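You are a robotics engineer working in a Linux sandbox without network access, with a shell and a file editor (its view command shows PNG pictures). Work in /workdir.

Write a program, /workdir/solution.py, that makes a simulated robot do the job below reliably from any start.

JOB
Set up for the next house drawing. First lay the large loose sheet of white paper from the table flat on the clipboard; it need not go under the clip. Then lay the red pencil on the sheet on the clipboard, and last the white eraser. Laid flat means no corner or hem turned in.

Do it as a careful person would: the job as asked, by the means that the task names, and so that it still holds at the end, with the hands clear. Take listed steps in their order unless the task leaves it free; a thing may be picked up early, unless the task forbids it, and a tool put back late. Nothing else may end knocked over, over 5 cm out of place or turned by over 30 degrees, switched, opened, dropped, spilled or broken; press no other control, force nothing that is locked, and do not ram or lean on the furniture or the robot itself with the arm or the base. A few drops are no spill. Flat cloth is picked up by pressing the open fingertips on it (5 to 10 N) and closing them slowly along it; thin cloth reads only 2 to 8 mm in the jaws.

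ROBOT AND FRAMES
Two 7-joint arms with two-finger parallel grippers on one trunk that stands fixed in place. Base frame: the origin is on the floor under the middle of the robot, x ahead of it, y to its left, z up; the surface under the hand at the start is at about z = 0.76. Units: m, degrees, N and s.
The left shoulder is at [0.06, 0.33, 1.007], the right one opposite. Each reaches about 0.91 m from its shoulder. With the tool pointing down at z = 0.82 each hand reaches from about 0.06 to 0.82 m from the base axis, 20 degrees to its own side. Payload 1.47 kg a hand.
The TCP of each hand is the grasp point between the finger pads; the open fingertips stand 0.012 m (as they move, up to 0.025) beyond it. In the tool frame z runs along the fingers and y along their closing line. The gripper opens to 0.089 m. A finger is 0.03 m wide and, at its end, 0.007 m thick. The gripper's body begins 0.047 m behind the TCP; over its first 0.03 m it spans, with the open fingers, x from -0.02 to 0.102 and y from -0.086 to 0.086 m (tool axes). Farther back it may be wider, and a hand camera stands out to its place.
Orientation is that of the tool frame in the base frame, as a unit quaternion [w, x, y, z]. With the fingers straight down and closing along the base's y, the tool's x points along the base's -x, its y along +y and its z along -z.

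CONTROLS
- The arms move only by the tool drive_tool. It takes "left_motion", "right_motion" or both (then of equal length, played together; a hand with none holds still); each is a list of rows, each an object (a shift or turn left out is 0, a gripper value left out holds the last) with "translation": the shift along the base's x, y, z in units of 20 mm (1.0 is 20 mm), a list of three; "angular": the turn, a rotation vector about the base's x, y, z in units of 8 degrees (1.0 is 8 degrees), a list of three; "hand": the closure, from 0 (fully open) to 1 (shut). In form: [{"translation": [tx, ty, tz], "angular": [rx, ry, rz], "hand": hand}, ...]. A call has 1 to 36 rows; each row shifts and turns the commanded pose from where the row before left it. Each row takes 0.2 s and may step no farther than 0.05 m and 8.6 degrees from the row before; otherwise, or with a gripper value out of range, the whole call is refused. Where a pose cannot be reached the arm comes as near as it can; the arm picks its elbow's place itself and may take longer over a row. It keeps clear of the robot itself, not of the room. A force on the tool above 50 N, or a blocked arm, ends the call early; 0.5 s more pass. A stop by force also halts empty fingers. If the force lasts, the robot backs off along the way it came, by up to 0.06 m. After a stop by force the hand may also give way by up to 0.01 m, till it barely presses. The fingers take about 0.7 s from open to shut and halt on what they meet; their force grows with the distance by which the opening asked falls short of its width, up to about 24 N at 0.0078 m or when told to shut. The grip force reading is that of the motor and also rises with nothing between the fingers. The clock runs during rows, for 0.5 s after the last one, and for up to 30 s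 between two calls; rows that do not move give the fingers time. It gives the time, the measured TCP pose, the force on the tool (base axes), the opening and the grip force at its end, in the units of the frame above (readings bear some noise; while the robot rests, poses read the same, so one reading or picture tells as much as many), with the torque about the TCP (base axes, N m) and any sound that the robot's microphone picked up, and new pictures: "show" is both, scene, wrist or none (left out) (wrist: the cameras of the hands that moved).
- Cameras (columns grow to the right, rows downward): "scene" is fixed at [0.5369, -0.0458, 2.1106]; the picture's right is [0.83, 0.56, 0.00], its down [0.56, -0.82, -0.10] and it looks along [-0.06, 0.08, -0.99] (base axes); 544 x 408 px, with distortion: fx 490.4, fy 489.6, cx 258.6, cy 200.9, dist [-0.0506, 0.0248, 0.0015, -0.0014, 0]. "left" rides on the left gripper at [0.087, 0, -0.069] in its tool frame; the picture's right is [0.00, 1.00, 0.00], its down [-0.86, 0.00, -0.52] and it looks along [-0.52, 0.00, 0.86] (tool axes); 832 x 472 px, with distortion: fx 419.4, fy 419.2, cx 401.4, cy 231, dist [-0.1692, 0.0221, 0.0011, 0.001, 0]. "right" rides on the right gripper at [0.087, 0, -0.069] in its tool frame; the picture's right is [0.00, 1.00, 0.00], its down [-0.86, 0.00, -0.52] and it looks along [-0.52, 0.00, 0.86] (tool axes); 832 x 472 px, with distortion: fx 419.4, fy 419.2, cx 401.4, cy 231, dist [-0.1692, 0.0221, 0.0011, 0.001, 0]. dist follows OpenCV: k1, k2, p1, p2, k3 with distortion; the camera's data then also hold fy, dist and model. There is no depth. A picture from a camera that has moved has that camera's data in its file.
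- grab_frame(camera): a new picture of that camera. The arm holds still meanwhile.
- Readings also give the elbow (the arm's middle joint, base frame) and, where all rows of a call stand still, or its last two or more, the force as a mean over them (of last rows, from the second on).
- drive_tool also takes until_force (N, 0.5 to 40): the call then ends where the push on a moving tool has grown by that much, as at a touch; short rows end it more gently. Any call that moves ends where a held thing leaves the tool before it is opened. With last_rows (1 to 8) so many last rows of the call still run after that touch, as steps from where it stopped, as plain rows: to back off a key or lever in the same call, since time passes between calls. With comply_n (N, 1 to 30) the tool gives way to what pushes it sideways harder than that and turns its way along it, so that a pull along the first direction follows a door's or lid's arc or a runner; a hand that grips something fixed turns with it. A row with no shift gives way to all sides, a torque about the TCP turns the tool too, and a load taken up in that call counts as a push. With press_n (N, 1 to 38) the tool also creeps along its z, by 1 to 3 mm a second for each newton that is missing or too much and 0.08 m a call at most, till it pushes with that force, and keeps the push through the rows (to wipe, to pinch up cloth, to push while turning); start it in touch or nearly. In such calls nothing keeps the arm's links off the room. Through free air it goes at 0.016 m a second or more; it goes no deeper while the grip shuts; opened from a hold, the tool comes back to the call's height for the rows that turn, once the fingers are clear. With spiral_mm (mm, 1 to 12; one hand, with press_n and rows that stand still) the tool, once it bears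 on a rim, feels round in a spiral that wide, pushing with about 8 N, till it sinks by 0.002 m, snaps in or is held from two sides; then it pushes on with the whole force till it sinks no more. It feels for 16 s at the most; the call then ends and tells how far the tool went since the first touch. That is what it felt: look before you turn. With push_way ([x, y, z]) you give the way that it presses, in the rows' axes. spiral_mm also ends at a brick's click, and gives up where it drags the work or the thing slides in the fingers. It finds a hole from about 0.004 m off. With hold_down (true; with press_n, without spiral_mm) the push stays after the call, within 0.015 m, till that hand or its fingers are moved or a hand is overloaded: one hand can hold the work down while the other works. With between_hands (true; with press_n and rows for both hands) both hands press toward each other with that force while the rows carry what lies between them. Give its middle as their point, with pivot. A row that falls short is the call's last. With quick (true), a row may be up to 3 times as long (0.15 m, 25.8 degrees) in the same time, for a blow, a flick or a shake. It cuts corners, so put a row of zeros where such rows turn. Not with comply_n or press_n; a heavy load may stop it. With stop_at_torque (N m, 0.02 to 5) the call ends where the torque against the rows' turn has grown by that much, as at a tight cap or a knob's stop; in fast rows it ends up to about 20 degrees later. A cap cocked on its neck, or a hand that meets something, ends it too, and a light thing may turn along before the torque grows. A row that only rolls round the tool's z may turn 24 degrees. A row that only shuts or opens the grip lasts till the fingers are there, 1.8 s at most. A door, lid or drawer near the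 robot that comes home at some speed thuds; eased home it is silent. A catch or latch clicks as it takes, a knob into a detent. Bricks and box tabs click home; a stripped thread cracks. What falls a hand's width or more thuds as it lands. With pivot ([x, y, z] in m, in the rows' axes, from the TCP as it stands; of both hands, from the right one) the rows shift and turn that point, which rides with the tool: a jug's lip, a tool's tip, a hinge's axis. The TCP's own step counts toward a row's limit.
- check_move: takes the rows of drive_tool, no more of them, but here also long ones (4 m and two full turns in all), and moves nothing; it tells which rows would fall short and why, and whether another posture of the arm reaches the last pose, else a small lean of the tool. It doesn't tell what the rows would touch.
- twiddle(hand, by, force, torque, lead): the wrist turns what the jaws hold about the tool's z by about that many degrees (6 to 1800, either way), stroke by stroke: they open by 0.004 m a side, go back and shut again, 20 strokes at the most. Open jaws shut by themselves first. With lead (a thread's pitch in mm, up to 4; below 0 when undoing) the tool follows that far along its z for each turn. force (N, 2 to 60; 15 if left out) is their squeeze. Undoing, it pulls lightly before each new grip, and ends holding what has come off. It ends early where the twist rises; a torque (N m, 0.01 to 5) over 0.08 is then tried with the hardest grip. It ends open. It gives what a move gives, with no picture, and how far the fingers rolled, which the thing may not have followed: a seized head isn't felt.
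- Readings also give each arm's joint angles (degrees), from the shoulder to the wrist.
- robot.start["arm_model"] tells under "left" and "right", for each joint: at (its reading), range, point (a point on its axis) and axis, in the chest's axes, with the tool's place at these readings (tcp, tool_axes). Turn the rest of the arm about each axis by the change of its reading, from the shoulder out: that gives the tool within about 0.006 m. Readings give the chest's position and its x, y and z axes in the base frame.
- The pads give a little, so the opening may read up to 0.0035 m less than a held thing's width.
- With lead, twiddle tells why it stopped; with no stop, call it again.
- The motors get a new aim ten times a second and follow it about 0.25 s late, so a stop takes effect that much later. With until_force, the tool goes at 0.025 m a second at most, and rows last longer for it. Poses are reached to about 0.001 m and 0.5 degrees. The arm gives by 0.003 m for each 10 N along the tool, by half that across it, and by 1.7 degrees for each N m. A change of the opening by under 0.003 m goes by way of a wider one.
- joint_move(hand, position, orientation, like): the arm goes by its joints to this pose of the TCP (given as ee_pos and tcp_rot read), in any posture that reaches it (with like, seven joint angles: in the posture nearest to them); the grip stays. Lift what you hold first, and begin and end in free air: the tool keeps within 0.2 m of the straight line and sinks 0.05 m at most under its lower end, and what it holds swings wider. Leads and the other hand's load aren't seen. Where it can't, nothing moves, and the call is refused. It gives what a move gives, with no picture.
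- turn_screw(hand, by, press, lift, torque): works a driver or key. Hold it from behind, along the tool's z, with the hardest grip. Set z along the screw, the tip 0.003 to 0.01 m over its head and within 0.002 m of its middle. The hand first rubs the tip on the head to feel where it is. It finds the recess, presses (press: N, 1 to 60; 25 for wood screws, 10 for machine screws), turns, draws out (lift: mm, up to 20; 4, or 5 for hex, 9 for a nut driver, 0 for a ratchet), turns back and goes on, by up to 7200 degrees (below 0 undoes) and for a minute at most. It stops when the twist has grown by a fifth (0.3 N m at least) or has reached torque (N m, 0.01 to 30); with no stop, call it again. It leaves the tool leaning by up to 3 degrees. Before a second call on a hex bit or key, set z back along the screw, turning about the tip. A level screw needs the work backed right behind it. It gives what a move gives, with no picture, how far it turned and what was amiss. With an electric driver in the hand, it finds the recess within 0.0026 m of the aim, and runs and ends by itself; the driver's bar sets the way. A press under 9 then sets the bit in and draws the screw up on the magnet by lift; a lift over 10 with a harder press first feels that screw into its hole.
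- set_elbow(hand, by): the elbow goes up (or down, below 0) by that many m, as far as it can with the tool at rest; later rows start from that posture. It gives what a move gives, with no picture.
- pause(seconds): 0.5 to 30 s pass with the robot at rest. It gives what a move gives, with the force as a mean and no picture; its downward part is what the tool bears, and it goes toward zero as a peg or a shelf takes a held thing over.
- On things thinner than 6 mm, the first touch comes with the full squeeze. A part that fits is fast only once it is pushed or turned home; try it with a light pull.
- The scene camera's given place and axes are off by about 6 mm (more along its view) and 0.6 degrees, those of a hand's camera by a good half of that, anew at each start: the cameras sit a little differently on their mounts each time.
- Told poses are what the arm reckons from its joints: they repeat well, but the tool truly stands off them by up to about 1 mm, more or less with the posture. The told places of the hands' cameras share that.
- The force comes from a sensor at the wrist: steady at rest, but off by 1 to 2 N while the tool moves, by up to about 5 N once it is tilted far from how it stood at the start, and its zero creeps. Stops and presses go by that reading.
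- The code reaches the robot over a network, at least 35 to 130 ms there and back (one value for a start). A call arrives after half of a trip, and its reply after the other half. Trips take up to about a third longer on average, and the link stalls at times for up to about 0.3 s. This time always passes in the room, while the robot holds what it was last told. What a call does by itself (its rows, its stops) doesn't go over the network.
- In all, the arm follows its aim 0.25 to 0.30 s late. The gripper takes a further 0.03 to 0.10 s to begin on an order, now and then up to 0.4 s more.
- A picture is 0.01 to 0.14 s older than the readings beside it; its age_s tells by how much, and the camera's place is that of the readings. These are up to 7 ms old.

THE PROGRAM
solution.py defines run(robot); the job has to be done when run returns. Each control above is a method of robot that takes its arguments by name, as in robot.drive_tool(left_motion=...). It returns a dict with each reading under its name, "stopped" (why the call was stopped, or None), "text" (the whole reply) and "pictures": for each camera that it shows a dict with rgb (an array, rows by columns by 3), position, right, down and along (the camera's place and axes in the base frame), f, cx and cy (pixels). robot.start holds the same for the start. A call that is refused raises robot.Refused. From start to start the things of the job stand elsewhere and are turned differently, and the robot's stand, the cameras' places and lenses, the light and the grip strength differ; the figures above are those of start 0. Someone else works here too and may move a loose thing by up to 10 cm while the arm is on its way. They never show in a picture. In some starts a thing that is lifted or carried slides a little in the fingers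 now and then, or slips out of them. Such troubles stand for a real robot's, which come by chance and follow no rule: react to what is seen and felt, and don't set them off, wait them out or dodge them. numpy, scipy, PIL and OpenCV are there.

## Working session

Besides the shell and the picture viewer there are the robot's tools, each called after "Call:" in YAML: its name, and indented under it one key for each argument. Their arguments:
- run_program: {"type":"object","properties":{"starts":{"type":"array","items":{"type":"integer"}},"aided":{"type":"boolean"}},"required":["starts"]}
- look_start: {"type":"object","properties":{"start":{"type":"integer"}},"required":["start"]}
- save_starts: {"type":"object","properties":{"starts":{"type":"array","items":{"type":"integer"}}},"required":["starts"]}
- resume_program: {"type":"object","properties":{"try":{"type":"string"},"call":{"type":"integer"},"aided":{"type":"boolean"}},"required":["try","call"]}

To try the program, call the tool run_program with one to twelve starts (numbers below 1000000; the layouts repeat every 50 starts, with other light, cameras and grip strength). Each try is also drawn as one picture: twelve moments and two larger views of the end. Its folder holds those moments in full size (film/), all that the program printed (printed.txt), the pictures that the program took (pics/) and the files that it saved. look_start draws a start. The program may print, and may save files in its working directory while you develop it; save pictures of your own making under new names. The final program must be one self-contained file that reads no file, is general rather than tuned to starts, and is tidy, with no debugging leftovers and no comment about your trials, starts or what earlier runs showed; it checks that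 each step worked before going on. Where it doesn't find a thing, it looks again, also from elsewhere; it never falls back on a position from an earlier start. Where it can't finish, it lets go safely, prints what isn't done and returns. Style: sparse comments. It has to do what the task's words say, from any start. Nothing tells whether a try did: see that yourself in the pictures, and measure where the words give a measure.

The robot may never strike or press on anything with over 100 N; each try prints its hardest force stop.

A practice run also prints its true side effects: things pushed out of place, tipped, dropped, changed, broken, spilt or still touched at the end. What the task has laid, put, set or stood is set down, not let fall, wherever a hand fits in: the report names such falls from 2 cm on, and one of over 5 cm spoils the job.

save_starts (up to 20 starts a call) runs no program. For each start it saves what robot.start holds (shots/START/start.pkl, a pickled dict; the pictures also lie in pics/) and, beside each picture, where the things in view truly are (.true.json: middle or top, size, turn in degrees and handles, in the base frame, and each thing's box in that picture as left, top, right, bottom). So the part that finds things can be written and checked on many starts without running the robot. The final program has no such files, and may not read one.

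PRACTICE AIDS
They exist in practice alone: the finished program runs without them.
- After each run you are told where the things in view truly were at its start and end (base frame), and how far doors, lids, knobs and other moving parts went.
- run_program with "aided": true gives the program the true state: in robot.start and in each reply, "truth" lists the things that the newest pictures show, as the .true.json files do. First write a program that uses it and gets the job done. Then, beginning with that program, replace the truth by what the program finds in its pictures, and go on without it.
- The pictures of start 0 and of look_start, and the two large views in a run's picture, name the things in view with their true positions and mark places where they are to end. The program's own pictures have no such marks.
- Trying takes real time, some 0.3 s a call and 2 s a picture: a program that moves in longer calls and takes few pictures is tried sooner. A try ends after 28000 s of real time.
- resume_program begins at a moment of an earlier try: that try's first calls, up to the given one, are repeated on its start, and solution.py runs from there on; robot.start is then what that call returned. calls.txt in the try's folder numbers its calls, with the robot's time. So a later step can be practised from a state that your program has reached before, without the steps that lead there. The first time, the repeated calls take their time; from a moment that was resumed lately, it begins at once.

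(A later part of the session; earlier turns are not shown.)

Call:
run_program:
  starts: [0,2,3,4,6,7]
  aided: true

```text
start 0: the program ran to its end; ended at 126 s after 92 calls; force stops 0; side effects: none; picture: runs/012_start0/film.png
truly, at the start (base frame, m): scrap paper sheet middle [0.43, -0.24, 0.76], its own corners [[0.323, -0.387, 0.76], [0.533, -0.39, 0.76], [0.537, -0.093, 0.76], [0.327, -0.09, 0.76]], 100% lying open; clipboard top [0.467, 0.062, 0.763], turned -90.0 degrees; two B pencil middle [0.479, 0.346, 0.764], turned -173.0 degrees; eraser middle [0.27, 0.091, 0.766], turned 15.0 degrees; pencil pot middle [0.598, 0.307, 0.81], turned -90.0 degrees; wire clip middle [0.472, 0.2, 0.765], turned to -0.8 degrees (shut -1.0, open 75.0); clipboard middle [0.471, 0.085, 0.764], turned -90.0 degrees; lamp head middle [0.55, 0.614, 1.061], turned to 0.0 degrees (shut -25.0, open 20.0); broad set square middle [0.764, 0.369, 0.761], turned -82.0 degrees; lamp switch middle [0.518, 0.607, 0.793], turned to 10.0 degrees (shut -10.0, open 10.0); long ruler middle [0.729, 0.01, 0.761], turned 88.0 degrees; drawing lamp middle [0.55, 0.635, 0.922], turned -90.0 degrees
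truly, at the end (base frame, m): scrap paper sheet middle [0.465, 0.061, 0.764], its own corners [[0.36, -0.087, 0.763], [0.57, -0.088, 0.763], [0.571, 0.209, 0.769], [0.361, 0.21, 0.769]], 100% lying open; clipboard top [0.467, 0.062, 0.763], turned -90.0 degrees; two B pencil middle [0.496, 0.06, 0.767], turned -90.0 degrees; eraser middle [0.439, 0.061, 0.769], turned 90.0 degrees; clipboard middle [0.471, 0.085, 0.764], turned -90.0 degrees; hard pencil middle [0.491, -0.5, 0.764], turned -8.0 degrees; soft pencil middle [0.486, -0.535, 0.764], turned 3.0 degrees; pencil pot middle [0.598, 0.307, 0.81], turned -90.0 degrees; colour pencil middle [0.691, -0.4, 0.764], turned -2.0 degrees; colour pencil middle [0.681, -0.435, 0.764], turned 1.0 degrees
truly, parts that move: wire clip turns from -1 (shut) to 75 (open) degrees: -0.8 at the start, -0.8 to -0.8 on the way, -0.8 at the end; lamp head turns from -25 (shut) to 20 (open) degrees: 0 at the start, 0 to 0 on the way, 0 at the end; lamp switch turns from -10 (shut) to 10 (open) degrees: 10 at the start, 10 to 10 on the way, 10 at the end; shavings drawer slides from 0 (shut) to 50 (open) mm: 0 at the start, 0 to 0 on the way, 0 at the end; tin lid turns from 0 (shut) to 110 (open) degrees: -0 at the start, -0 to -0 on the way, -0 at the end; ink pad lid turns from 0 (shut) to 172 (open) degrees: 172 at the start, 172 to 172 on the way, 172 at the end
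, -0.1, 0.2] g0.0889 ez1.22 j7 -119.6   
71 lay_item/locate/look/look/picture grab_frame {'camera': 'left'}
72 100.3 lay_item/pick/locate/look/look l p[0.2748, 0.0921, 1.1033] F[0.5, 0.2, -0.1] g0.0889 ez1.23 j7 -104.0   
73 lay_item/pick/locate/look/look/picture grab_frame {'camera': 'left'}
74 lay_item/pick/choose_grasp/can_reach every row is in reach
75 102.4 lay_item/pick/reach l p[0.2701, 0.091, 0.9] F[-0.3, 0.2, 0.2] g0.0889 ez1.24 j7 -83.9   
76 lay_item/pick/picture grab_frame {'camera': 'left'}
77 103.8 lay_item/pick l p[0.2705, 0.0904, 0.8799] F[0.1, 0.1, -0.4] g0.044 ez1.24 j7 -83.2   
78 104.8 lay_item/pick/reach l p[0.2698, 0.0918, 0.8037] F[-0.1, 0.0, -0.3] g0.044 ez1.26 j7 -81.7   
79 106.9 lay_item/pick/touch l p[0.27, 0.0906, 0.7836] F[-0.2, 0.0, 1.4] g0.044 ez1.27 j7 -81.4 STOP stopped in row 7 (left hand): the force on the tool changed by as much as was asked; the commanded pose now li  
80 107.8 lay_item/pick l p[0.2702, 0.0909, 0.7846] F[0.2, 0.3, 0.1] g0.044 ez1.27 j7 -81.4   
81 109.2 lay_item/pick l p[0.2698, 0.0907, 0.7852] F[0.3, 0.6, 0.4] g0.02 ez1.27 j7 -81.5   
82 110.3 lay_item/carry_item l p[0.2704, 0.0913, 0.8261] F[0.5, 0.0, -0.3] g0.02 ez1.26 j7 -82.6   
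      >> eraser [0.27, 0.091, 0.807] 15.0  
83 113.3 lay_item/carry_item l p[0.4389, 0.0611, 0.8237] F[0.5, 0.1, 0.0] g0.02 ez1.27 j7 -32.5   
      >> eraser [0.439, 0.061, 0.805] 90.0  
84 114.3 lay_item/carry_item l p[0.4381, 0.0615, 0.8014] F[0.1, 0.1, -0.4] g0.02 ez1.26 j7 -29.8   
      >> eraser [0.438, 0.061, 0.782] 90.0  
85 116.1 lay_item/carry_item/touch l p[0.4385, 0.0613, 0.789] F[0.3, -0.1, 0.9] g0.02 ez1.25 j7 -28.2 STOP stopped in row 6 (left hand): the force on the tool changed by as much as was asked; the commanded pose now li  
      >> eraser [0.439, 0.061, 0.77] 90.0  
86 117.0 lay_item/carry_item l p[0.4382, 0.0615, 0.7899] F[0.2, 0.5, -0.2] g0.02 ez1.25 j7 -28.3   
87 118.8 lay_item/carry_item l p[0.4383, 0.0616, 0.7899] F[0.1, 0.2, -0.2] g0.0356 ez1.25 j7 -28.3   
88 120.3 lay_item/carry_item l p[0.4383, 0.0608, 0.84] F[0.3, 0.6, 0.3] g0.0356 ez1.27 j7 -33.2   
89 121.6 lay_item/carry_item/rise l p[0.4379, 0.0613, 0.8996] F[0.4, 0.1, 0.1] g0.0356 ez1.29 j7 -40.5   
90 122.5 lay_item/locate/look/look/rise l p[0.439, 0.0614, 0.9102] F[0.0, -0.5, 0.1] g0.0356 ez1.29 j7 -42.3   
91 125.8 lay_item/locate/look/look l p[0.4204, 0.0616, 1.1081] F[0.3, -0.2, -0.1] g0.0889 ez1.24 j7 -119.5   
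92 lay_item/locate/look/look/picture grab_frame {'camera': 'left'}

start 2: the program ran to its end; ended at 291 s after 178 calls; force stops 0; side effects: none; picture: runs/012_start2/film.png
truly, at the start (base frame, m): scrap paper sheet middle [0.484, -0.34, 0.76], its own corners [[0.38, -0.49, 0.76], [0.59, -0.488, 0.76], [0.587, -0.191, 0.76], [0.377, -0.193, 0.76]], 100% lying open; clipboard top [0.553, -0.046, 0.763], turned -85.0 degrees; two B pencil middle [0.357, 0.449, 0.764], turned -61.0 degrees; eraser middle [0.353, -0.093, 0.766], turned -83.0 degrees; wire clip middle [0.544, 0.092, 0.765], turned to -0.8 degrees (shut -1.0, open 75.0); clipboard middle [0.554, -0.022, 0.764], turned -85.0 degrees; pencil pot middle [0.707, 0.229, 0.81], turned -90.0 degrees; lamp head middle [0.6, 0.514, 1.061], turned to 0.0 degrees (shut -25.0, open 20.0); lamp switch middle [0.568, 0.507, 0.793], turned to 10.0 degrees (shut -10.0, open 10.0)
truly, at the end (base frame, m): scrap paper sheet middle [0.484, -0.345, 0.761], its own corners [[0.379, -0.493, 0.76], [0.589, -0.493, 0.76], [0.588, -0.196, 0.761], [0.378, -0.197, 0.76]], 100% lying open; clipboard top [0.553, -0.046, 0.763], turned -84.0 degrees; two B pencil middle [0.357, 0.449, 0.764], turned -61.0 degrees; eraser middle [0.353, -0.093, 0.766], turned -83.0 degrees; clipboard middle [0.555, -0.023, 0.764], turned -84.0 degrees; hard pencil middle [0.6, -0.578, 0.764], turned -8.0 degrees; wire clip middle [0.544, 0.091, 0.765], turned to -0.8 degrees (shut -1.0, open 75.0); soft pencil middle [0.595, -0.613, 0.764], turned 3.0 degrees; colour pencil middle [0.8, -0.478, 0.764], turned -2.0 degrees; colour pencil middle [0.79, -0.513, 0.764], turned 1.0 degrees; long ruler middle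 [0.838, -0.068, 0.761], turned 88.0 degrees; art brush middle [0.9, -0.098, 0.765], turned -87.0 degrees
truly, parts that move: wire clip turns from -1 (shut) to 75 (open) degrees: -0.8 at the start, -0.8 to -0.8 on the way, -0.8 at the end; lamp head turns from -25 (shut) to 20 (open) degrees: 0 at the start, 0 to 0 on the way, 0 at the end; lamp switch turns from -10 (shut) to 10 (open) degrees: 10 at the start, 10 to 10 on the way, 10 at the end
7 -140.2   
160 262.4 lay_sheet/locate/look/look r p[0.4627, -0.3434, 1.1089] F[0.4, -0.1, 0.1] g0.0883 ez1.27 j7 -160.2   
161 lay_sheet/locate/look/look/picture grab_frame {'camera': 'right'}
162 264.5 lay_sheet/locate/look/look l p[0.4747, -0.0003, 1.1188] F[0.4, -0.5, -0.4] g0.0887 ez1.25 j7 -128.0   
163 lay_sheet/locate/look/look/picture grab_frame {'camera': 'left'}
164 267.8 lay_sheet/carry_sheet/take_sheet/press_on_sheet/reach r p[0.4835, -0.3472, 0.9101] F[0.3, -0.7, 0.1] g0.0883 ez1.30 j7 -80.4   
165 269.2 lay_sheet/carry_sheet/take_sheet/press_on_sheet/reach r p[0.4831, -0.3459, 0.787] F[0.2, 0.3, -0.1] g0.0883 ez1.27 j7 -114.4   
166 270.8 lay_sheet/carry_sheet/take_sheet/press_on_sheet/touch r p[0.4833, -0.3466, 0.7734] F[0.4, 0.1, 1.0] g0.0887 ez1.27 j7 -116.6 STOP stopped in row 6 (right hand): the force on the tool changed by as much as was asked; the commanded pose now l  
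167 271.9 lay_sheet/carry_sheet/take_sheet/press_on_sheet r p[0.4834, -0.3461, 0.7731] F[0.5, -0.5, 4.0] g0.0887 ez1.27 j7 -116.6   
168 274.7 lay_sheet/carry_sheet/take_sheet r p[0.4836, -0.3461, 0.7793] F[0.3, -0.2, 5.1] g0.0713 ez1.27 j7 -115.7   
      >> scrap paper sheet [0.483, -0.345, 0.768]  0.793 0.95
169 276.7 lay_sheet/carry_sheet/take_sheet/reach l p[0.4836, -0.1613, 0.9198] F[-0.6, 1.3, 0.7] g0.0443 ez1.19 j7 -143.0   
170 278.5 lay_sheet/carry_sheet/take_sheet/reach l p[0.4832, -0.1797, 0.8078] F[-0.5, 1.7, 0.9] g0.0443 ez1.12 j7 -146.6   
171 279.7 lay_sheet/carry_sheet/take_sheet/reach l p[0.4829, -0.1904, 0.8035] F[-0.4, 1.6, 0.6] g0.0443 ez1.12 j7 -146.1   
172 281.3 lay_sheet/carry_sheet/take_sheet/reach l p[0.4827, -0.2081, 0.804] F[-0.4, 1.8, 0.5] g0.0443 ez1.12 j7 -144.9   
173 283.1 lay_sheet/carry_sheet/take_sheet r p[0.4828, -0.3455, 0.7732] F[-0.2, 0.0, 0.1] g0.0887 ez1.27 j7 -116.3   
      >> scrap paper sheet [0.483, -0.345, 0.761]  0.769 1.0
174 285.3 lay_sheet/carry_sheet/take_sheet l p[0.4827, -0.1943, 0.7944] F[-0.6, 1.7, 0.6] g0.0 ez1.11 j7 -146.1   
175 286.9 lay_sheet/carry_sheet/take_sheet r p[0.483, -0.3765, 0.9591] F[0.3, 0.3, -0.1] g0.0883 ez1.29 j7 -81.6   
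176 288.4 lay_sheet/carry_sheet l p[0.4823, -0.2003, 0.8022] F[-0.7, 1.7, 0.3] g0.0201 ez1.12 j7 -145.2   
177 289.8 lay_sheet/carry_sheet l p[0.4826, -0.1707, 0.8067] F[-0.5, 1.6, 0.9] g0.0201 ez1.12 j7 -146.0   
178 291.2 lay_sheet/carry_sheet/rise l p[0.4826, -0.1703, 0.9194] F[-0.5, 1.7, 0.6] g0.0201 ez1.18 j7 -139.2   
Not done: the sheet is not square on the clipboard

start 3: the program ran to its end; ended at 149 s after 104 calls; force stops 0; side effects: none; picture: runs/012_start3/film.png
truly, at the start (base frame, m): scrap paper sheet middle [0.53, -0.39, 0.76], its own corners [[0.423, -0.537, 0.76], [0.633, -0.54, 0.76], [0.637, -0.243, 0.76], [0.427, -0.24, 0.76]], 100% lying open; clipboard top [0.517, -0.088, 0.763], turned -90.0 degrees; two B pencil middle [0.384, 0.34, 0.764], turned -23.0 degrees; eraser middle [0.318, 0.264, 0.766], turned -60.0 degrees; lamp head middle [0.65, 0.464, 1.061], turned to 0.0 degrees (shut -25.0, open 20.0); wire clip middle [0.522, 0.05, 0.765], turned to -0.8 degrees (shut -1.0, open 75.0); pencil pot middle [0.648, 0.157, 0.81], turned -90.0 degrees; clipboard middle [0.521, -0.065, 0.764], turned -90.0 degrees; lamp switch middle [0.618, 0.457, 0.793], turned to 10.0 degrees (shut -10.0, open 10.0)
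truly, at the end (base frame, m): scrap paper sheet middle [0.522, -0.087, 0.764], its own corners [[0.421, -0.238, 0.763], [0.631, -0.233, 0.763], [0.624, 0.063, 0.769], [0.414, 0.059, 0.769]], 100% lying open; clipboard top [0.517, -0.088, 0.763], turned -90.0 degrees; two B pencil middle [0.554, -0.087, 0.767], turned 91.0 degrees; eraser middle [0.489, -0.088, 0.769], turned -90.0 degrees; clipboard middle [0.521, -0.065, 0.764], turned -90.0 degrees; pencil pot middle [0.648, 0.157, 0.81], turned -90.0 degrees; hard pencil middle [0.541, -0.65, 0.764], turned -8.0 degrees; soft pencil middle [0.536, -0.685, 0.764], turned 3.0 degrees
truly, parts that move: lamp head turns from -25 (shut) to 20 (open) degrees: 0 at the start, 0 to 0 on the way, 0 at the end; wire clip turns from -1 (shut) to 75 (open) degrees: -0.8 at the start, -0.8 to -0.8 on the way, -0.8 at the end; lamp switch turns from -10 (shut) to 10 (open) degrees: 10 at the start, 10 to 10 on the way, 10 at the end; paint box lid turns from 0 (shut) to 172 (open) degrees: 172 at the start, 172 to 172 on the way, 172 at the end; ink pad lid turns from 0 (shut) to 172 (open) degrees: 172 at the start, 172 to 172 on the way, 172 at the end
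 lay_item/locate/look/look/picture grab_frame {'camera': 'left'}
84 121.3 lay_item/pick/locate/look/look l p[0.2997, 0.2636, 1.1077] F[0.6, 0.2, 0.3] g0.0888 ez1.19 j7 -116.7   
85 lay_item/pick/locate/look/look/picture grab_frame {'camera': 'left'}
86 lay_item/pick/choose_grasp/can_reach every row is in reach
87 125.6 lay_item/pick/reach l p[0.3188, 0.2638, 0.9007] F[-0.5, 0.0, 0.3] g0.0888 ez1.23 j7 -18.4   
88 lay_item/pick/picture grab_frame {'camera': 'left'}
89 126.9 lay_item/pick l p[0.318, 0.2638, 0.8797] F[-0.3, -0.1, 0.3] g0.0437 ez1.24 j7 -17.9   
90 128.0 lay_item/pick/reach l p[0.3173, 0.2639, 0.8044] F[-0.4, 0.3, 0.6] g0.0437 ez1.27 j7 -17.7   
91 130.1 lay_item/pick/touch l p[0.3174, 0.2639, 0.7836] F[-0.7, 0.5, 1.5] g0.044 ez1.29 j7 -17.8 STOP stopped in row 7 (left hand): the force on the tool changed by as much as was asked; the commanded pose now li  
92 130.9 lay_item/pick l p[0.3174, 0.2639, 0.7846] F[-0.2, 0.2, 0.4] g0.0437 ez1.28 j7 -17.7   
93 132.4 lay_item/pick l p[0.3171, 0.2641, 0.7852] F[-0.6, -0.3, 1.0] g0.0199 ez1.28 j7 -17.7   
94 133.4 lay_item/carry_item l p[0.3168, 0.2642, 0.8254] F[-0.2, 0.4, 0.1] g0.0199 ez1.26 j7 -17.0   
      >> eraser [0.317, 0.264, 0.806] -60.0  
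95 137.4 lay_item/carry_item l p[0.489, -0.0882, 0.8254] F[-0.5, 0.0, 0.3] g0.0199 ez1.20 j7 -64.9   
      >> eraser [0.489, -0.088, 0.806] -90.0  
96 138.4 lay_item/carry_item l p[0.4891, -0.0879, 0.8012] F[-0.1, -0.1, 0.3] g0.0199 ez1.19 j7 -65.1   
      >> eraser [0.49, -0.088, 0.782] -90.0  
97 140.2 lay_item/carry_item/touch l p[0.4892, -0.088, 0.7888] F[-0.3, -0.1, 0.8] g0.0199 ez1.19 j7 -65.7 STOP stopped in row 6 (left hand): the force on the tool changed by as much as was asked; the commanded pose now li  
      >> eraser [0.489, -0.088, 0.77] -90.0  
98 141.0 lay_item/carry_item l p[0.489, -0.088, 0.7898] F[-0.4, 0.0, 0.1] g0.0199 ez1.19 j7 -65.7   
99 142.6 lay_item/carry_item l p[0.489, -0.088, 0.7897] F[-0.4, 0.0, 0.3] g0.0361 ez1.19 j7 -65.7   
100 144.0 lay_item/carry_item l p[0.4885, -0.0883, 0.8397] F[-0.2, 0.1, 0.2] g0.0361 ez1.21 j7 -64.1   
101 145.3 lay_item/carry_item/rise l p[0.4884, -0.0885, 0.8998] F[-0.4, -0.2, 0.1] g0.0361 ez1.22 j7 -61.7   
102 146.1 lay_item/locate/look/look/rise l p[0.4887, -0.0882, 0.9105] F[-0.3, 0.0, 0.3] g0.0361 ez1.23 j7 -61.4   
103 149.3 lay_item/locate/look/look l p[0.464, 0.0006, 1.109] F[0.5, -0.2, 0.0] g0.0888 ez1.25 j7 -150.6   
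104 lay_item/locate/look/look/picture grab_frame {'camera': 'left'}

start 4: the program ran to its end; ended at 298 s after 178 calls; force stops 0; side effects: none; picture: runs/012_start4/film.png
truly, at the start (base frame, m): scrap paper sheet middle [0.48, -0.34, 0.76], its own corners [[0.374, -0.488, 0.76], [0.583, -0.49, 0.76], [0.587, -0.193, 0.76], [0.377, -0.191, 0.76]], 100% lying open; clipboard top [0.538, -0.012, 0.763], turned 90.0 degrees; two B pencil middle [0.407, 0.232, 0.764], turned -11.0 degrees; eraser middle [0.273, -0.019, 0.766], turned 44.0 degrees; pencil pot middle [0.624, 0.207, 0.81], turned -90.0 degrees; wire clip middle [0.532, -0.15, 0.766], turned to -0.8 degrees (shut -1.0, open 75.0); clipboard middle [0.534, -0.035, 0.764], turned 90.0 degrees; lamp switch middle [0.568, 0.507, 0.793], turned to 10.0 degrees (shut -10.0, open 10.0); broad set square middle [0.79, 0.269, 0.761], turned -82.0 degrees
truly, at the end (base frame, m): scrap paper sheet middle [0.476, -0.344, 0.761], its own corners [[0.365, -0.487, 0.76], [0.575, -0.497, 0.76], [0.587, -0.2, 0.76], [0.377, -0.192, 0.76]], 100% lying open; clipboard top [0.538, -0.012, 0.763], turned 90.0 degrees; two B pencil middle [0.407, 0.232, 0.764], turned -11.0 degrees; eraser middle [0.273, -0.019, 0.766], turned 44.0 degrees; wire clip middle [0.532, -0.15, 0.766], turned to -0.8 degrees (shut -1.0, open 75.0); clipboard middle [0.534, -0.035, 0.764], turned 90.0 degrees; hard pencil middle [0.517, -0.6, 0.764], turned -8.0 degrees; soft pencil middle [0.512, -0.635, 0.764], turned 3.0 degrees; long ruler middle [0.755, -0.09, 0.761], turned 88.0 degrees; colour pencil middle [0.717, -0.5, 0.764], turned -2.0 degrees; colour pencil middle [0.707, -0.535, 0.764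], turned 1.0 degrees; art brush middle [0.817, -0.12, 0.765], turned -87.0 degrees; pencil pot middle [0.624, 0.207, 0.81], turned -90.0 degrees
truly, parts that move: wire clip turns from -1 (shut) to 75 (open) degrees: -0.8 at the start, -0.8 to -0.8 on the way, -0.8 at the end; lamp switch turns from -10 (shut) to 10 (open) degrees: 10 at the start, 10 to 10 on the way, 10 at the end
9 j7 -138.6   
160 268.6 lay_sheet/locate/look/look r p[0.4595, -0.3422, 1.1081] F[0.0, -0.2, 0.2] g0.0888 ez1.27 j7 -161.2   
161 lay_sheet/locate/look/look/picture grab_frame {'camera': 'right'}
162 270.7 lay_sheet/locate/look/look l p[0.4713, -0.0002, 1.1165] F[0.3, 0.6, 0.1] g0.0888 ez1.24 j7 -127.2   
163 lay_sheet/locate/look/look/picture grab_frame {'camera': 'left'}
164 274.1 lay_sheet/carry_sheet/take_sheet/press_on_sheet/reach r p[0.4486, -0.3437, 0.9104] F[0.3, -0.2, -0.7] g0.0888 ez1.29 j7 -72.5   
165 275.6 lay_sheet/carry_sheet/take_sheet/press_on_sheet/reach r p[0.45, -0.3448, 0.7877] F[-0.3, -0.6, -0.3] g0.0888 ez1.29 j7 -105.3   
166 277.3 lay_sheet/carry_sheet/take_sheet/press_on_sheet/touch r p[0.45, -0.3447, 0.7736] F[0.3, -0.1, 1.1] g0.0888 ez1.28 j7 -109.1 STOP stopped in row 6 (right hand): the force on the tool changed by as much as was asked; the commanded pose now l  
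167 278.4 lay_sheet/carry_sheet/take_sheet/press_on_sheet r p[0.4504, -0.3446, 0.7735] F[-1.5, -0.5, 5.8] g0.0892 ez1.28 j7 -109.2   
168 280.2 lay_sheet/carry_sheet/take_sheet r p[0.4512, -0.3444, 0.7787] F[-0.8, -0.2, 5.9] g0.0732 ez1.28 j7 -107.6   
      >> scrap paper sheet [0.474, -0.344, 0.766]  0.79 0.96
169 282.3 lay_sheet/carry_sheet/take_sheet/reach l p[0.4562, -0.1597, 0.9187] F[1.1, -1.4, 0.0] g0.0448 ez1.19 j7 -143.0   
170 284.3 lay_sheet/carry_sheet/take_sheet/reach l p[0.4557, -0.177, 0.8072] F[1.1, -0.8, -0.1] g0.0448 ez1.13 j7 -146.0   
171 285.8 lay_sheet/carry_sheet/take_sheet/reach l p[0.4561, -0.1888, 0.8037] F[0.4, -0.7, 0.2] g0.0448 ez1.12 j7 -145.9   
172 287.5 lay_sheet/carry_sheet/take_sheet/reach l p[0.4535, -0.2059, 0.8051] F[0.7, -0.6, 0.2] g0.0448 ez1.12 j7 -144.3   
173 289.4 lay_sheet/carry_sheet/take_sheet r p[0.4502, -0.3442, 0.7733] F[0.2, -0.1, 0.4] g0.0888 ez1.28 j7 -108.7   
      >> scrap paper sheet [0.476, -0.344, 0.761]  0.764 1.0
174 291.6 lay_sheet/carry_sheet/take_sheet l p[0.4557, -0.1915, 0.7942] F[0.6, -1.1, 0.6] g0.0 ez1.12 j7 -145.2   
175 293.3 lay_sheet/carry_sheet/take_sheet r p[0.4488, -0.3743, 0.9581] F[-0.1, 0.2, -0.8] g0.0888 ez1.28 j7 -75.6   
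176 294.8 lay_sheet/carry_sheet l p[0.4555, -0.1975, 0.8021] F[0.7, -0.6, 0.3] g0.02 ez1.12 j7 -144.5   
177 296.4 lay_sheet/carry_sheet l p[0.4559, -0.1681, 0.806] F[0.9, -0.5, 0.2] g0.02 ez1.13 j7 -145.3   
178 297.8 lay_sheet/carry_sheet/rise l p[0.4565, -0.1677, 0.9194] F[0.7, -0.7, -0.1] g0.02 ez1.18 j7 -138.4   
Not done: the sheet is not square on the clipboard

start 6: the program ran to its end; ended at 164 s after 114 calls; force stops 0; side effects: none; picture: runs/012_start6/film.png
truly, at the start (base frame, m): scrap paper sheet middle [0.58, -0.34, 0.76], its own corners [[0.473, -0.487, 0.76], [0.683, -0.49, 0.76], [0.687, -0.193, 0.76], [0.477, -0.19, 0.76]], 100% lying open; clipboard top [0.57, 0.004, 0.763], turned 168.0 degrees; two B pencil middle [0.523, 0.31, 0.764], turned -146.0 degrees; eraser middle [0.399, 0.273, 0.766], turned -82.0 degrees; clipboard middle [0.592, -0.004, 0.764], turned 168.0 degrees; wire clip middle [0.704, -0.028, 0.765], turned to -0.8 degrees (shut -1.0, open 75.0); pencil pot middle [0.689, 0.207, 0.81], turned -90.0 degrees
truly, at the end (base frame, m): scrap paper sheet middle [0.57, 0.002, 0.764], its own corners [[0.694, -0.13, 0.769], [0.736, 0.076, 0.769], [0.445, 0.135, 0.763], [0.403, -0.071, 0.763]], 100% lying open; clipboard top [0.57, 0.004, 0.763], turned 168.0 degrees; two B pencil middle [0.563, -0.027, 0.767], turned 169.0 degrees; eraser middle [0.576, 0.037, 0.769], turned 169.0 degrees; clipboard middle [0.592, -0.004, 0.764], turned 168.0 degrees; hard pencil middle [0.582, -0.6, 0.764], turned -8.0 degrees; pencil pot middle [0.689, 0.207, 0.81], turned -90.0 degrees; soft pencil middle [0.577, -0.635, 0.764], turned 3.0 degrees
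truly, parts that move: wire clip turns from -1 (shut) to 75 (open) degrees: -0.8 at the start, -0.8 to -0.8 on the way, -0.8 at the end; paint box lid turns from 0 (shut) to 172 (open) degrees: 172 at the start, 172 to 172 on the way, 172 at the end; lamp switch turns from -10 (shut) to 10 (open) degrees: 10 at the start, 10 to 10 on the way, 10 at the end; lamp head turns from -25 (shut) to 20 (open) degrees: 0 at the start, 0 to 0 on the way, 0 at the end; ink pad lid turns from 0 (shut) to 172 (open) degrees: 172 at the start, 172 to 172 on the way, 172 at the end
k/look/picture grab_frame {'camera': 'left'}
94 138.0 lay_item/pick/locate/look/look l p[0.3798, 0.2735, 1.1075] F[-0.1, -0.6, 0.2] g0.0889 ez1.22 j7 -131.6   
95 lay_item/pick/locate/look/look/picture grab_frame {'camera': 'left'}
96 lay_item/pick/choose_grasp/can_reach every row is in reach
97 141.7 lay_item/pick/reach l p[0.4004, 0.2738, 0.8998] F[-0.3, -0.7, 0.4] g0.0889 ez1.26 j7 -45.7   
98 lay_item/pick/picture grab_frame {'camera': 'left'}
99 143.0 lay_item/pick l p[0.3987, 0.2722, 0.8801] F[-0.5, -0.1, 0.5] g0.0441 ez1.27 j7 -45.1   
100 144.0 lay_item/pick/reach l p[0.3991, 0.2738, 0.8032] F[-0.3, -0.5, 0.5] g0.0441 ez1.29 j7 -48.7   
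101 146.1 lay_item/pick/touch l p[0.3992, 0.2732, 0.7837] F[-1.4, 0.0, 2.4] g0.0441 ez1.29 j7 -51.5 STOP stopped in row 7 (left hand): the force on the tool changed by as much as was asked; the commanded pose now li  
102 146.9 lay_item/pick l p[0.3989, 0.2733, 0.7845] F[-0.4, -0.4, 0.3] g0.0441 ez1.29 j7 -51.4   
103 148.4 lay_item/pick l p[0.3992, 0.274, 0.7855] F[-0.5, -0.5, 1.4] g0.0201 ez1.29 j7 -51.3   
104 149.4 lay_item/carry_item l p[0.3992, 0.2732, 0.825] F[-0.3, -0.2, 0.2] g0.0201 ez1.28 j7 -47.6   
      >> eraser [0.399, 0.273, 0.806] -82.0  
105 153.0 lay_item/carry_item l p[0.576, 0.0365, 0.8249] F[0.0, -0.8, 0.2] g0.0201 ez1.16 j7 -133.3   
      >> eraser [0.576, 0.037, 0.804] 168.0  
106 154.0 lay_item/carry_item l p[0.5759, 0.0367, 0.8015] F[-0.2, -0.4, 0.2] g0.0201 ez1.15 j7 -132.5   
      >> eraser [0.576, 0.037, 0.781] 169.0  
107 155.7 lay_item/carry_item/touch l p[0.5762, 0.0361, 0.7897] F[-0.4, -0.3, 0.8] g0.0201 ez1.15 j7 -131.7 STOP stopped in row 5 (left hand): the force on the tool changed by as much as was asked; the commanded pose now li  
      >> eraser [0.576, 0.037, 0.769] 169.0  
108 156.5 lay_item/carry_item l p[0.5762, 0.0361, 0.7897] F[-0.3, -0.3, 0.8] g0.0201 ez1.15 j7 -131.7   
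109 158.4 lay_item/carry_item l p[0.576, 0.0364, 0.7898] F[-0.4, -0.4, 0.5] g0.0361 ez1.15 j7 -131.7   
110 159.8 lay_item/carry_item l p[0.5761, 0.0368, 0.8406] F[0.3, -0.4, 0.5] g0.0361 ez1.17 j7 -133.6   
111 160.8 lay_item/carry_item/rise l p[0.5763, 0.0371, 0.9004] F[0.0, -0.1, 0.3] g0.0361 ez1.19 j7 -136.0   
112 161.6 lay_item/locate/look/look/rise l p[0.5765, 0.0367, 0.909] F[0.1, -0.3, 0.4] g0.0361 ez1.19 j7 -136.3   
113 163.5 lay_item/locate/look/look l p[0.4794, 0.0362, 1.1227] F[0.1, 0.0, 0.6] g0.0889 ez1.25 j7 -126.3   
114 lay_item/locate/look/look/picture grab_frame {'camera': 'left'}

start 7: the program ran to its end; ended at 117 s after 85 calls; force stops 0; side effects: none; picture: runs/012_start7/film.png
truly, at the start (base frame, m): scrap paper sheet middle [0.43, -0.34, 0.76], its own corners [[0.323, -0.487, 0.76], [0.533, -0.49, 0.76], [0.537, -0.193, 0.76], [0.327, -0.19, 0.76]], 100% lying open; clipboard top [0.478, -0.016, 0.763], turned 0.0 degrees; two B pencil middle [0.301, 0.196, 0.764], turned 167.0 degrees; eraser middle [0.219, -0.097, 0.766], turned -97.0 degrees; pencil pot middle [0.53, 0.207, 0.81], turned -90.0 degrees; clipboard middle [0.455, -0.012, 0.764], turned 0.0 degrees; wire clip middle [0.34, -0.011, 0.765], turned to -0.8 degrees (shut -1.0, open 75.0); colour pencil middle [0.623, -0.5, 0.764], turned -2.0 degrees; colour pencil middle [0.613, -0.535, 0.764], turned 1.0 degrees; long ruler middle [0.661, -0.09, 0.761], turned 88.0 degrees; art brush middle [0.723, -0.12, 0.765], turned -87.0 degrees; hard pencil middle [0.423, -0.6, 0.764], turned -8.0 degrees; tumbler middle [0.808, -0.3, 0.806], turned -90.0 degrees; broad set square middle [0.696, 0.269, 0.761], turned -82.0 degrees; paint box middle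 [0.764, -0.46, 0.766], turned -90.0 degrees; ink pad middle [0.765, 0.09, 0.767], turned -90.0 degrees
truly, at the end (base frame, m): scrap paper sheet middle [0.48, -0.016, 0.764], its own corners [[0.328, 0.083, 0.769], [0.336, -0.127, 0.768], [0.633, -0.115, 0.763], [0.625, 0.095, 0.763]], 100% lying open; clipboard top [0.478, -0.016, 0.763], turned 0.0 degrees; two B pencil middle [0.481, -0.046, 0.767], turned -179.0 degrees; eraser middle [0.48, 0.02, 0.769], turned -179.0 degrees; clipboard middle [0.455, -0.012, 0.764], turned 0.0 degrees; hard pencil middle [0.423, -0.6, 0.764], turned -8.0 degrees; wire clip middle [0.34, -0.011, 0.765], turned to -0.8 degrees (shut -1.0, open 75.0); pencil pot middle [0.53, 0.207, 0.81], turned -90.0 degrees; soft pencil middle [0.418, -0.635, 0.764], turned 3.0 degrees; colour pencil middle [0.623, -0.5, 0.764], turned -2.0 degrees; colour pencil middle [0.613, -0.535, 0.764], turned 1.0 degrees; long ruler middle [0.661, -0.09, 0.761], turned 88.0 degrees
truly, parts that move: wire clip turns from -1 (shut) to 75 (open) degrees: -0.8 at the start, -0.8 to -0.8 on the way, -0.8 at the end; lamp head turns from -25 (shut) to 20 (open) degrees: 0 at the start, 0 to 0 on the way, 0 at the end; lamp switch turns from -10 (shut) to 10 (open) degrees: 10 at the start, 10 to 10 on the way, 10 at the end; paint box lid turns from 0 (shut) to 172 (open) degrees: 172 at the start, 172 to 172 on the way, 172 at the end; ink pad lid turns from 0 (shut) to 172 (open) degrees: 172 at the start, 172 to 172 on the way, 172 at the end
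5   
64 lay_item/locate/look/look/picture grab_frame {'camera': 'left'}
65 91.8 lay_item/pick/locate/look/look l p[0.2691, 0.0003, 1.1005] F[-0.5, -0.4, -0.1] g0.0887 ez1.27 j7 -110.6   
66 lay_item/pick/locate/look/look/picture grab_frame {'camera': 'left'}
67 lay_item/pick/choose_grasp/can_reach every row is in reach
68 95.0 lay_item/pick/reach l p[0.2197, -0.0969, 0.9] F[-0.1, 0.3, 0.1] g0.0887 ez1.30 j7 -31.0   
69 lay_item/pick/picture grab_frame {'camera': 'left'}
70 96.3 lay_item/pick l p[0.2187, -0.0976, 0.8803] F[0.2, -0.2, 0.1] g0.0435 ez1.29 j7 -33.3   
71 97.4 lay_item/pick/reach l p[0.2195, -0.0958, 0.8035] F[-0.1, 0.1, 0.1] g0.0435 ez1.27 j7 -45.4   
72 99.5 lay_item/pick/touch l p[0.2194, -0.0965, 0.7837] F[-0.3, 0.5, 1.0] g0.0435 ez1.26 j7 -48.3 STOP stopped in row 7 (left hand): the force on the tool changed by as much as was asked; the commanded pose now li  
73 100.3 lay_item/pick l p[0.2191, -0.0963, 0.7853] F[-0.1, 0.2, -0.1] g0.0435 ez1.26 j7 -48.1   
74 102.3 lay_item/pick l p[0.219, -0.0963, 0.7857] F[-0.2, 0.3, 0.1] g0.0199 ez1.26 j7 -48.0   
75 103.4 lay_item/carry_item l p[0.2191, -0.0962, 0.8252] F[-0.2, 0.0, -0.1] g0.0199 ez1.28 j7 -42.8   
      >> eraser [0.219, -0.097, 0.806] -97.0  
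76 106.4 lay_item/carry_item l p[0.4808, 0.0204, 0.8252] F[0.2, 0.2, 0.3] g0.0199 ez1.25 j7 -159.1   
      >> eraser [0.48, 0.02, 0.806] -179.0  
77 107.4 lay_item/carry_item l p[0.4806, 0.0209, 0.8015] F[-0.1, 0.0, 0.3] g0.0199 ez1.24 j7 -159.9   
      >> eraser [0.48, 0.02, 0.782] -179.0  
78 109.1 lay_item/carry_item/touch l p[0.4816, 0.0209, 0.7894] F[0.0, 0.2, 0.5] g0.0199 ez1.24 j7 -160.9 STOP stopped in row 6 (left hand): the force on the tool changed by as much as was asked; the commanded pose now li  
      >> eraser [0.481, 0.02, 0.77] -179.0  
79 109.9 lay_item/carry_item l p[0.4799, 0.0215, 0.7893] F[0.1, 0.2, 0.4] g0.0199 ez1.24 j7 -160.8   
80 111.5 lay_item/carry_item l p[0.4803, 0.0205, 0.7901] F[0.1, -0.2, 0.2] g0.0359 ez1.24 j7 -161.1   
81 113.0 lay_item/carry_item l p[0.4805, 0.0211, 0.8399] F[-0.3, 0.1, 0.1] g0.0359 ez1.26 j7 -157.9   
82 114.2 lay_item/carry_item/rise l p[0.48, 0.0207, 0.9005] F[-0.4, 0.1, 0.2] g0.0359 ez1.27 j7 -154.3   
83 115.2 lay_item/locate/look/look/rise l p[0.4809, 0.0213, 0.91] F[-0.1, 0.0, 0.0] g0.0359 ez1.27 j7 -153.9   
84 116.8 lay_item/locate/look/look l p[0.4619, 0.0214, 1.1073] F[-0.3, 0.0, 0.4] g0.0887 ez1.25 j7 -155.6   
85 lay_item/locate/look/look/picture grab_frame {'camera': 'left'}
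```

```bash
cd /workdir && cut -c1-190 runs/012_start2/printed.txt | sed -n 8,60p; echo; cut -c1-190 runs/012_start4/printed.txt | sed -n 8,36p
```

```text
8 lay_sheet/locate/look/look/picture grab_frame {'camera': 'right'}
9 8.1 lay_sheet/locate/look/look l p[0.4745, 0.0001, 1.1186] F[0.4, -0.7, 0.1] g0.0887 ez1.26 j7 -145.6   
10 lay_sheet/locate/look/look/picture grab_frame {'camera': 'left'}
11 11.4 lay_sheet/carry_sheet/take_sheet/press_on_sheet/reach r p[0.4841, -0.3426, 0.9095] F[0.1, -0.1, -0.3] g0.0887 ez1.30 j7 -82.3   
12 12.8 lay_sheet/carry_sheet/take_sheet/press_on_sheet/reach r p[0.4828, -0.342, 0.7874] F[-0.3, 0.3, 0.0] g0.0887 ez1.27 j7 -112.9   
13 14.5 lay_sheet/carry_sheet/take_sheet/press_on_sheet/touch r p[0.4834, -0.3414, 0.7732] F[0.0, 0.1, 0.8] g0.0887 ez1.27 j7 -115.1 STOP stopped in row 6 (right hand): the force on the tool
14 15.5 lay_sheet/carry_sheet/take_sheet/press_on_sheet r p[0.4836, -0.3414, 0.773] F[-1.8, 0.1, 5.8] g0.0887 ez1.27 j7 -115.3   
15 17.8 lay_sheet/carry_sheet/take_sheet r p[0.4846, -0.341, 0.7792] F[-0.2, 0.1, 5.8] g0.0719 ez1.27 j7 -114.3   
      >> scrap paper sheet [0.484, -0.34, 0.767]  0.795 0.95
16 21.0 lay_sheet/carry_sheet/take_sheet/reach l p[0.4814, -0.1568, 0.9188] F[-0.5, 1.9, 0.9] g0.0453 ez1.23 j7 -175.2   
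17 23.6 lay_sheet/carry_sheet/take_sheet/reach l p[0.4827, -0.175, 0.8078] F[-0.5, 1.9, 0.6] g0.0453 ez1.14 j7 -162.8   
18 24.8 lay_sheet/carry_sheet/take_sheet/reach l p[0.4814, -0.1861, 0.8039] F[-0.4, 1.8, 0.9] g0.0453 ez1.13 j7 -156.6   
19 26.4 lay_sheet/carry_sheet/take_sheet/reach l p[0.4821, -0.2047, 0.8039] F[-0.7, 1.7, 0.6] g0.0453 ez1.13 j7 -155.2   
20 28.2 lay_sheet/carry_sheet/take_sheet r p[0.4838, -0.3416, 0.773] F[-0.4, 0.1, 3.2] g0.0887 ez1.27 j7 -115.2   
      >> scrap paper sheet [0.484, -0.341, 0.761]  0.765 1.0
21 30.4 lay_sheet/carry_sheet/take_sheet l p[0.4817, -0.189, 0.795] F[-0.5, 1.8, 0.9] g0.0 ez1.12 j7 -156.1   
22 32.0 lay_sheet/carry_sheet/take_sheet r p[0.4833, -0.3718, 0.9592] F[-0.3, -0.8, 0.0] g0.0887 ez1.29 j7 -82.1   
23 33.4 lay_sheet/carry_sheet l p[0.4828, -0.1957, 0.8029] F[-0.6, 2.1, 0.9] g0.0195 ez1.13 j7 -155.1   
24 34.9 lay_sheet/carry_sheet l p[0.4811, -0.1656, 0.8073] F[-0.5, 1.7, 0.8] g0.0195 ez1.14 j7 -155.9   
25 36.2 lay_sheet/carry_sheet/rise l p[0.4816, -0.1652, 0.9198] F[-0.5, 1.7, 0.4] g0.0195 ez1.20 j7 -147.9   
26 39.5 lay_sheet/locate/look/look r p[0.4633, -0.3409, 1.1084] F[0.3, -0.1, 0.0] g0.0887 ez1.27 j7 -161.2   
27 lay_sheet/locate/look/look/picture grab_frame {'camera': 'right'}
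28 41.5 lay_sheet/locate/look/look l p[0.475, -0.0007, 1.1187] F[0.6, -0.7, 0.2] g0.0883 ez1.25 j7 -129.2   
29 lay_sheet/locate/look/look/picture grab_frame {'camera': 'left'}
30 44.8 lay_sheet/carry_sheet/take_sheet/press_on_sheet/reach r p[0.4839, -0.3411, 0.9099] F[-0.1, 0.0, -0.3] g0.0887 ez1.30 j7 -81.2   
31 46.2 lay_sheet/carry_sheet/take_sheet/press_on_sheet/reach r p[0.4837, -0.343, 0.7871] F[0.0, -0.1, -0.2] g0.0887 ez1.27 j7 -114.2   
32 47.9 lay_sheet/carry_sheet/take_sheet/press_on_sheet/touch r p[0.484, -0.3415, 0.7734] F[0.3, 0.4, 1.1] g0.0887 ez1.27 j7 -116.3 STOP stopped in row 6 (right hand): the force on the tool 
33 48.9 lay_sheet/carry_sheet/take_sheet/press_on_sheet r p[0.4843, -0.3419, 0.7733] F[-0.5, 0.4, 4.3] g0.0887 ez1.27 j7 -116.4   
34 51.0 lay_sheet/carry_sheet/take_sheet r p[0.485, -0.3427, 0.7794] F[-0.3, 1.2, 5.2] g0.0707 ez1.27 j7 -115.3   
      >> scrap paper sheet [0.484, -0.342, 0.768]  0.798 0.95
35 53.0 lay_sheet/carry_sheet/take_sheet/reach l p[0.481, -0.1573, 0.9204] F[-0.9, 1.2, 1.0] g0.0453 ez1.20 j7 -149.6   
36 54.8 lay_sheet/carry_sheet/take_sheet/reach l p[0.4837, -0.174, 0.8068] F[-0.5, 1.8, 1.2] g0.0453 ez1.13 j7 -153.3   
37 55.6 lay_sheet/carry_sheet/take_sheet/reach l p[0.4826, -0.1751, 0.808] F[-0.6, 2.0, 0.6] g0.0453 ez1.13 j7 -153.0   
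38 56.8 lay_sheet/carry_sheet/take_sheet/reach l p[0.4821, -0.1868, 0.8037] F[-0.7, 1.9, 0.9] g0.0453 ez1.13 j7 -152.7   
39 58.4 lay_sheet/carry_sheet/take_sheet/reach l p[0.4827, -0.2034, 0.8042] F[-0.5, 1.8, 0.9] g0.0453 ez1.13 j7 -151.7   
40 60.2 lay_sheet/carry_sheet/take_sheet r p[0.484, -0.3423, 0.7732] F[-0.9, 0.4, 3.3] g0.0893 ez1.27 j7 -116.0   
      >> scrap paper sheet [0.484, -0.342, 0.76]  0.766 1.0
41 62.4 lay_sheet/carry_sheet/take_sheet l p[0.4828, -0.19, 0.7946] F[-0.4, 1.6, 0.9] g0.0 ez1.12 j7 -152.6   
42 64.0 lay_sheet/carry_sheet/take_sheet r p[0.4844, -0.3722, 0.9586] F[0.6, -0.2, 0.1] g0.0887 ez1.29 j7 -81.9   
43 65.4 lay_sheet/carry_sheet l p[0.4828, -0.1959, 0.8029] F[-0.5, 1.8, 0.8] g0.0195 ez1.12 j7 -151.7   
44 66.8 lay_sheet/carry_sheet l p[0.4816, -0.167, 0.8067] F[-0.3, 1.5, 1.0] g0.0195 ez1.13 j7 -152.5   
45 68.2 lay_sheet/carry_sheet/rise l p[0.4827, -0.1658, 0.9193] F[-0.7, 1.6, 0.2] g0.0195 ez1.20 j7 -147.5   
46 71.5 lay_sheet/locate/look/look r p[0.462, -0.3404, 1.108] F[0.1, -0.2, 0.2] g0.0887 ez1.27 j7 -160.1   
47 lay_sheet/locate/look/look/picture grab_frame {'camera': 'right'}
48 73.6 lay_sheet/locate/look/look l p[0.4754, -0.0002, 1.1193] F[0.6, -0.1, 0.5] g0.0883 ez1.25 j7 -129.1   
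49 lay_sheet/locate/look/look/picture grab_frame {'camera': 'left'}
50 76.9 lay_sheet/carry_sheet/take_sheet/press_on_sheet/reach r p[0.4836, -0.3447, 0.9107] F[-0.4, -0.7, -0.6] g0.0887 ez1.30 j7 -80.1   
51 78.3 lay_sheet/carry_sheet/take_sheet/press_on_sheet/reach r p[0.4844, -0.3426, 0.7872] F[0.2, -0.3, 0.1] g0.0887 ez1.27 j7 -113.4   
52 80.2 lay_sheet/carry_sheet/take_sheet/press_on_sheet/touch r p[0.4851, -0.3422, 0.7731] F[0.0, 0.2, 0.5] g0.0887 ez1.27 j7 -115.7 STOP stopped in row 6 (right hand): the force on the tool
53 81.2 lay_sheet/carry_sheet/take_sheet/press_on_sheet r p[0.485, -0.3422, 0.773] F[0.5, 0.4, 4.1] g0.0887 ez1.27 j7 -115.8   
54 83.4 lay_sheet/carry_sheet/take_sheet r p[0.4853, -0.3426, 0.7793] F[-0.3, 0.6, 5.3] g0.0707 ez1.27 j7 -114.5   
      >> scrap paper sheet [0.483, -0.342, 0.767]  0.797 0.95
55 85.6 lay_sheet/carry_sheet/take_sheet/reach l p[0.4829, -0.1589, 0.9189] F[-0.2, 2.1, 1.1] g0.0456 ez1.20 j7 -148.5   

8 lay_sheet/locate/look/look/picture grab_frame {'camera': 'right'}
9 8.4 lay_sheet/locate/look/look l p[0.4723, 0.0008, 1.116] F[0.3, 1.1, 0.7] g0.0888 ez1.26 j7 -145.9   
10 lay_sheet/locate/look/look/picture grab_frame {'camera': 'left'}
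11 11.8 lay_sheet/carry_sheet/take_sheet/press_on_sheet/reach r p[0.4541, -0.3417, 0.9103] F[0.0, 0.5, 0.2] g0.0888 ez1.28 j7 -67.4   
12 13.2 lay_sheet/carry_sheet/take_sheet/press_on_sheet/reach r p[0.4535, -0.3412, 0.7867] F[0.2, 0.1, 0.1] g0.0888 ez1.28 j7 -65.2   
13 15.0 lay_sheet/carry_sheet/take_sheet/press_on_sheet/touch r p[0.4536, -0.3412, 0.773] F[-0.1, -0.4, 0.3] g0.0888 ez1.27 j7 -62.5 STOP stopped in row 6 (right hand): the force on the tool
14 16.1 lay_sheet/carry_sheet/take_sheet/press_on_sheet r p[0.4541, -0.3413, 0.7728] F[-1.7, -0.4, 6.6] g0.0892 ez1.27 j7 -62.4   
15 18.1 lay_sheet/carry_sheet/take_sheet r p[0.4544, -0.3411, 0.7788] F[-0.7, 1.5, 5.6] g0.0728 ez1.27 j7 -63.4   
      >> scrap paper sheet [0.478, -0.34, 0.766]  0.794 0.96
16 21.5 lay_sheet/carry_sheet/take_sheet/reach l p[0.4557, -0.1585, 0.9183] F[0.7, -0.6, 0.6] g0.0448 ez1.23 j7 -174.6   
17 22.6 lay_sheet/carry_sheet/take_sheet/reach l p[0.4551, -0.1563, 0.919] F[0.9, -0.5, 0.1] g0.0448 ez1.24 j7 -175.0   
18 24.5 lay_sheet/carry_sheet/take_sheet/reach l p[0.4548, -0.1758, 0.8082] F[0.6, -0.8, 0.9] g0.0448 ez1.15 j7 -160.3   
19 25.5 lay_sheet/carry_sheet/take_sheet/reach l p[0.4549, -0.1858, 0.8039] F[0.7, -0.9, 0.5] g0.0448 ez1.14 j7 -160.0   
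20 27.2 lay_sheet/carry_sheet/take_sheet/reach l p[0.4553, -0.2036, 0.8034] F[0.7, -0.7, 0.7] g0.0448 ez1.13 j7 -153.1   
21 29.0 lay_sheet/carry_sheet/take_sheet r p[0.4531, -0.3414, 0.7739] F[-0.1, 0.0, 0.0] g0.0888 ez1.27 j7 -62.4   
      >> scrap paper sheet [0.48, -0.34, 0.761]  0.764 1.0
22 31.3 lay_sheet/carry_sheet/take_sheet l p[0.4544, -0.1896, 0.7952] F[0.6, -0.6, 0.2] g0.0 ez1.13 j7 -153.5   
23 32.9 lay_sheet/carry_sheet/take_sheet r p[0.4525, -0.3709, 0.9575] F[0.1, 0.3, 0.0] g0.0888 ez1.27 j7 -71.0   
24 34.4 lay_sheet/carry_sheet l p[0.4549, -0.1955, 0.8029] F[0.7, -0.7, 0.1] g0.0196 ez1.14 j7 -152.5   
25 35.8 lay_sheet/carry_sheet l p[0.4547, -0.1662, 0.8075] F[0.6, -0.5, 0.6] g0.0196 ez1.14 j7 -153.3   
26 37.3 lay_sheet/carry_sheet/rise l p[0.4557, -0.1656, 0.9188] F[0.8, -0.5, 0.6] g0.0196 ez1.20 j7 -147.3   
27 40.5 lay_sheet/locate/look/look r p[0.4621, -0.3419, 1.108] F[0.4, -0.1, 0.0] g0.0888 ez1.25 j7 -153.4   
28 lay_sheet/locate/look/look/picture grab_frame {'camera': 'right'}
29 42.7 lay_sheet/locate/look/look l p[0.4715, -0.0005, 1.1157] F[-0.1, 0.6, 0.5] g0.0888 ez1.25 j7 -128.6   
30 lay_sheet/locate/look/look/picture grab_frame {'camera': 'left'}
31 46.0 lay_sheet/carry_sheet/take_sheet/press_on_sheet/reach r p[0.4528, -0.3416, 0.9105] F[-0.1, -0.3, -0.2] g0.0888 ez1.28 j7 -68.9   
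32 47.5 lay_sheet/carry_sheet/take_sheet/press_on_sheet/reach r p[0.4524, -0.3409, 0.7866] F[-0.1, 0.0, -0.3] g0.0888 ez1.28 j7 -68.4   
33 49.3 lay_sheet/carry_sheet/take_sheet/press_on_sheet/touch r p[0.4535, -0.3411, 0.7732] F[-0.3, -0.3, 0.7] g0.0888 ez1.27 j7 -65.1 STOP stopped in row 6 (right hand): the force on the too
34 50.3 lay_sheet/carry_sheet/take_sheet/press_on_sheet r p[0.4535, -0.3411, 0.7731] F[-0.5, 0.1, 5.2] g0.0892 ez1.27 j7 -65.0   
```

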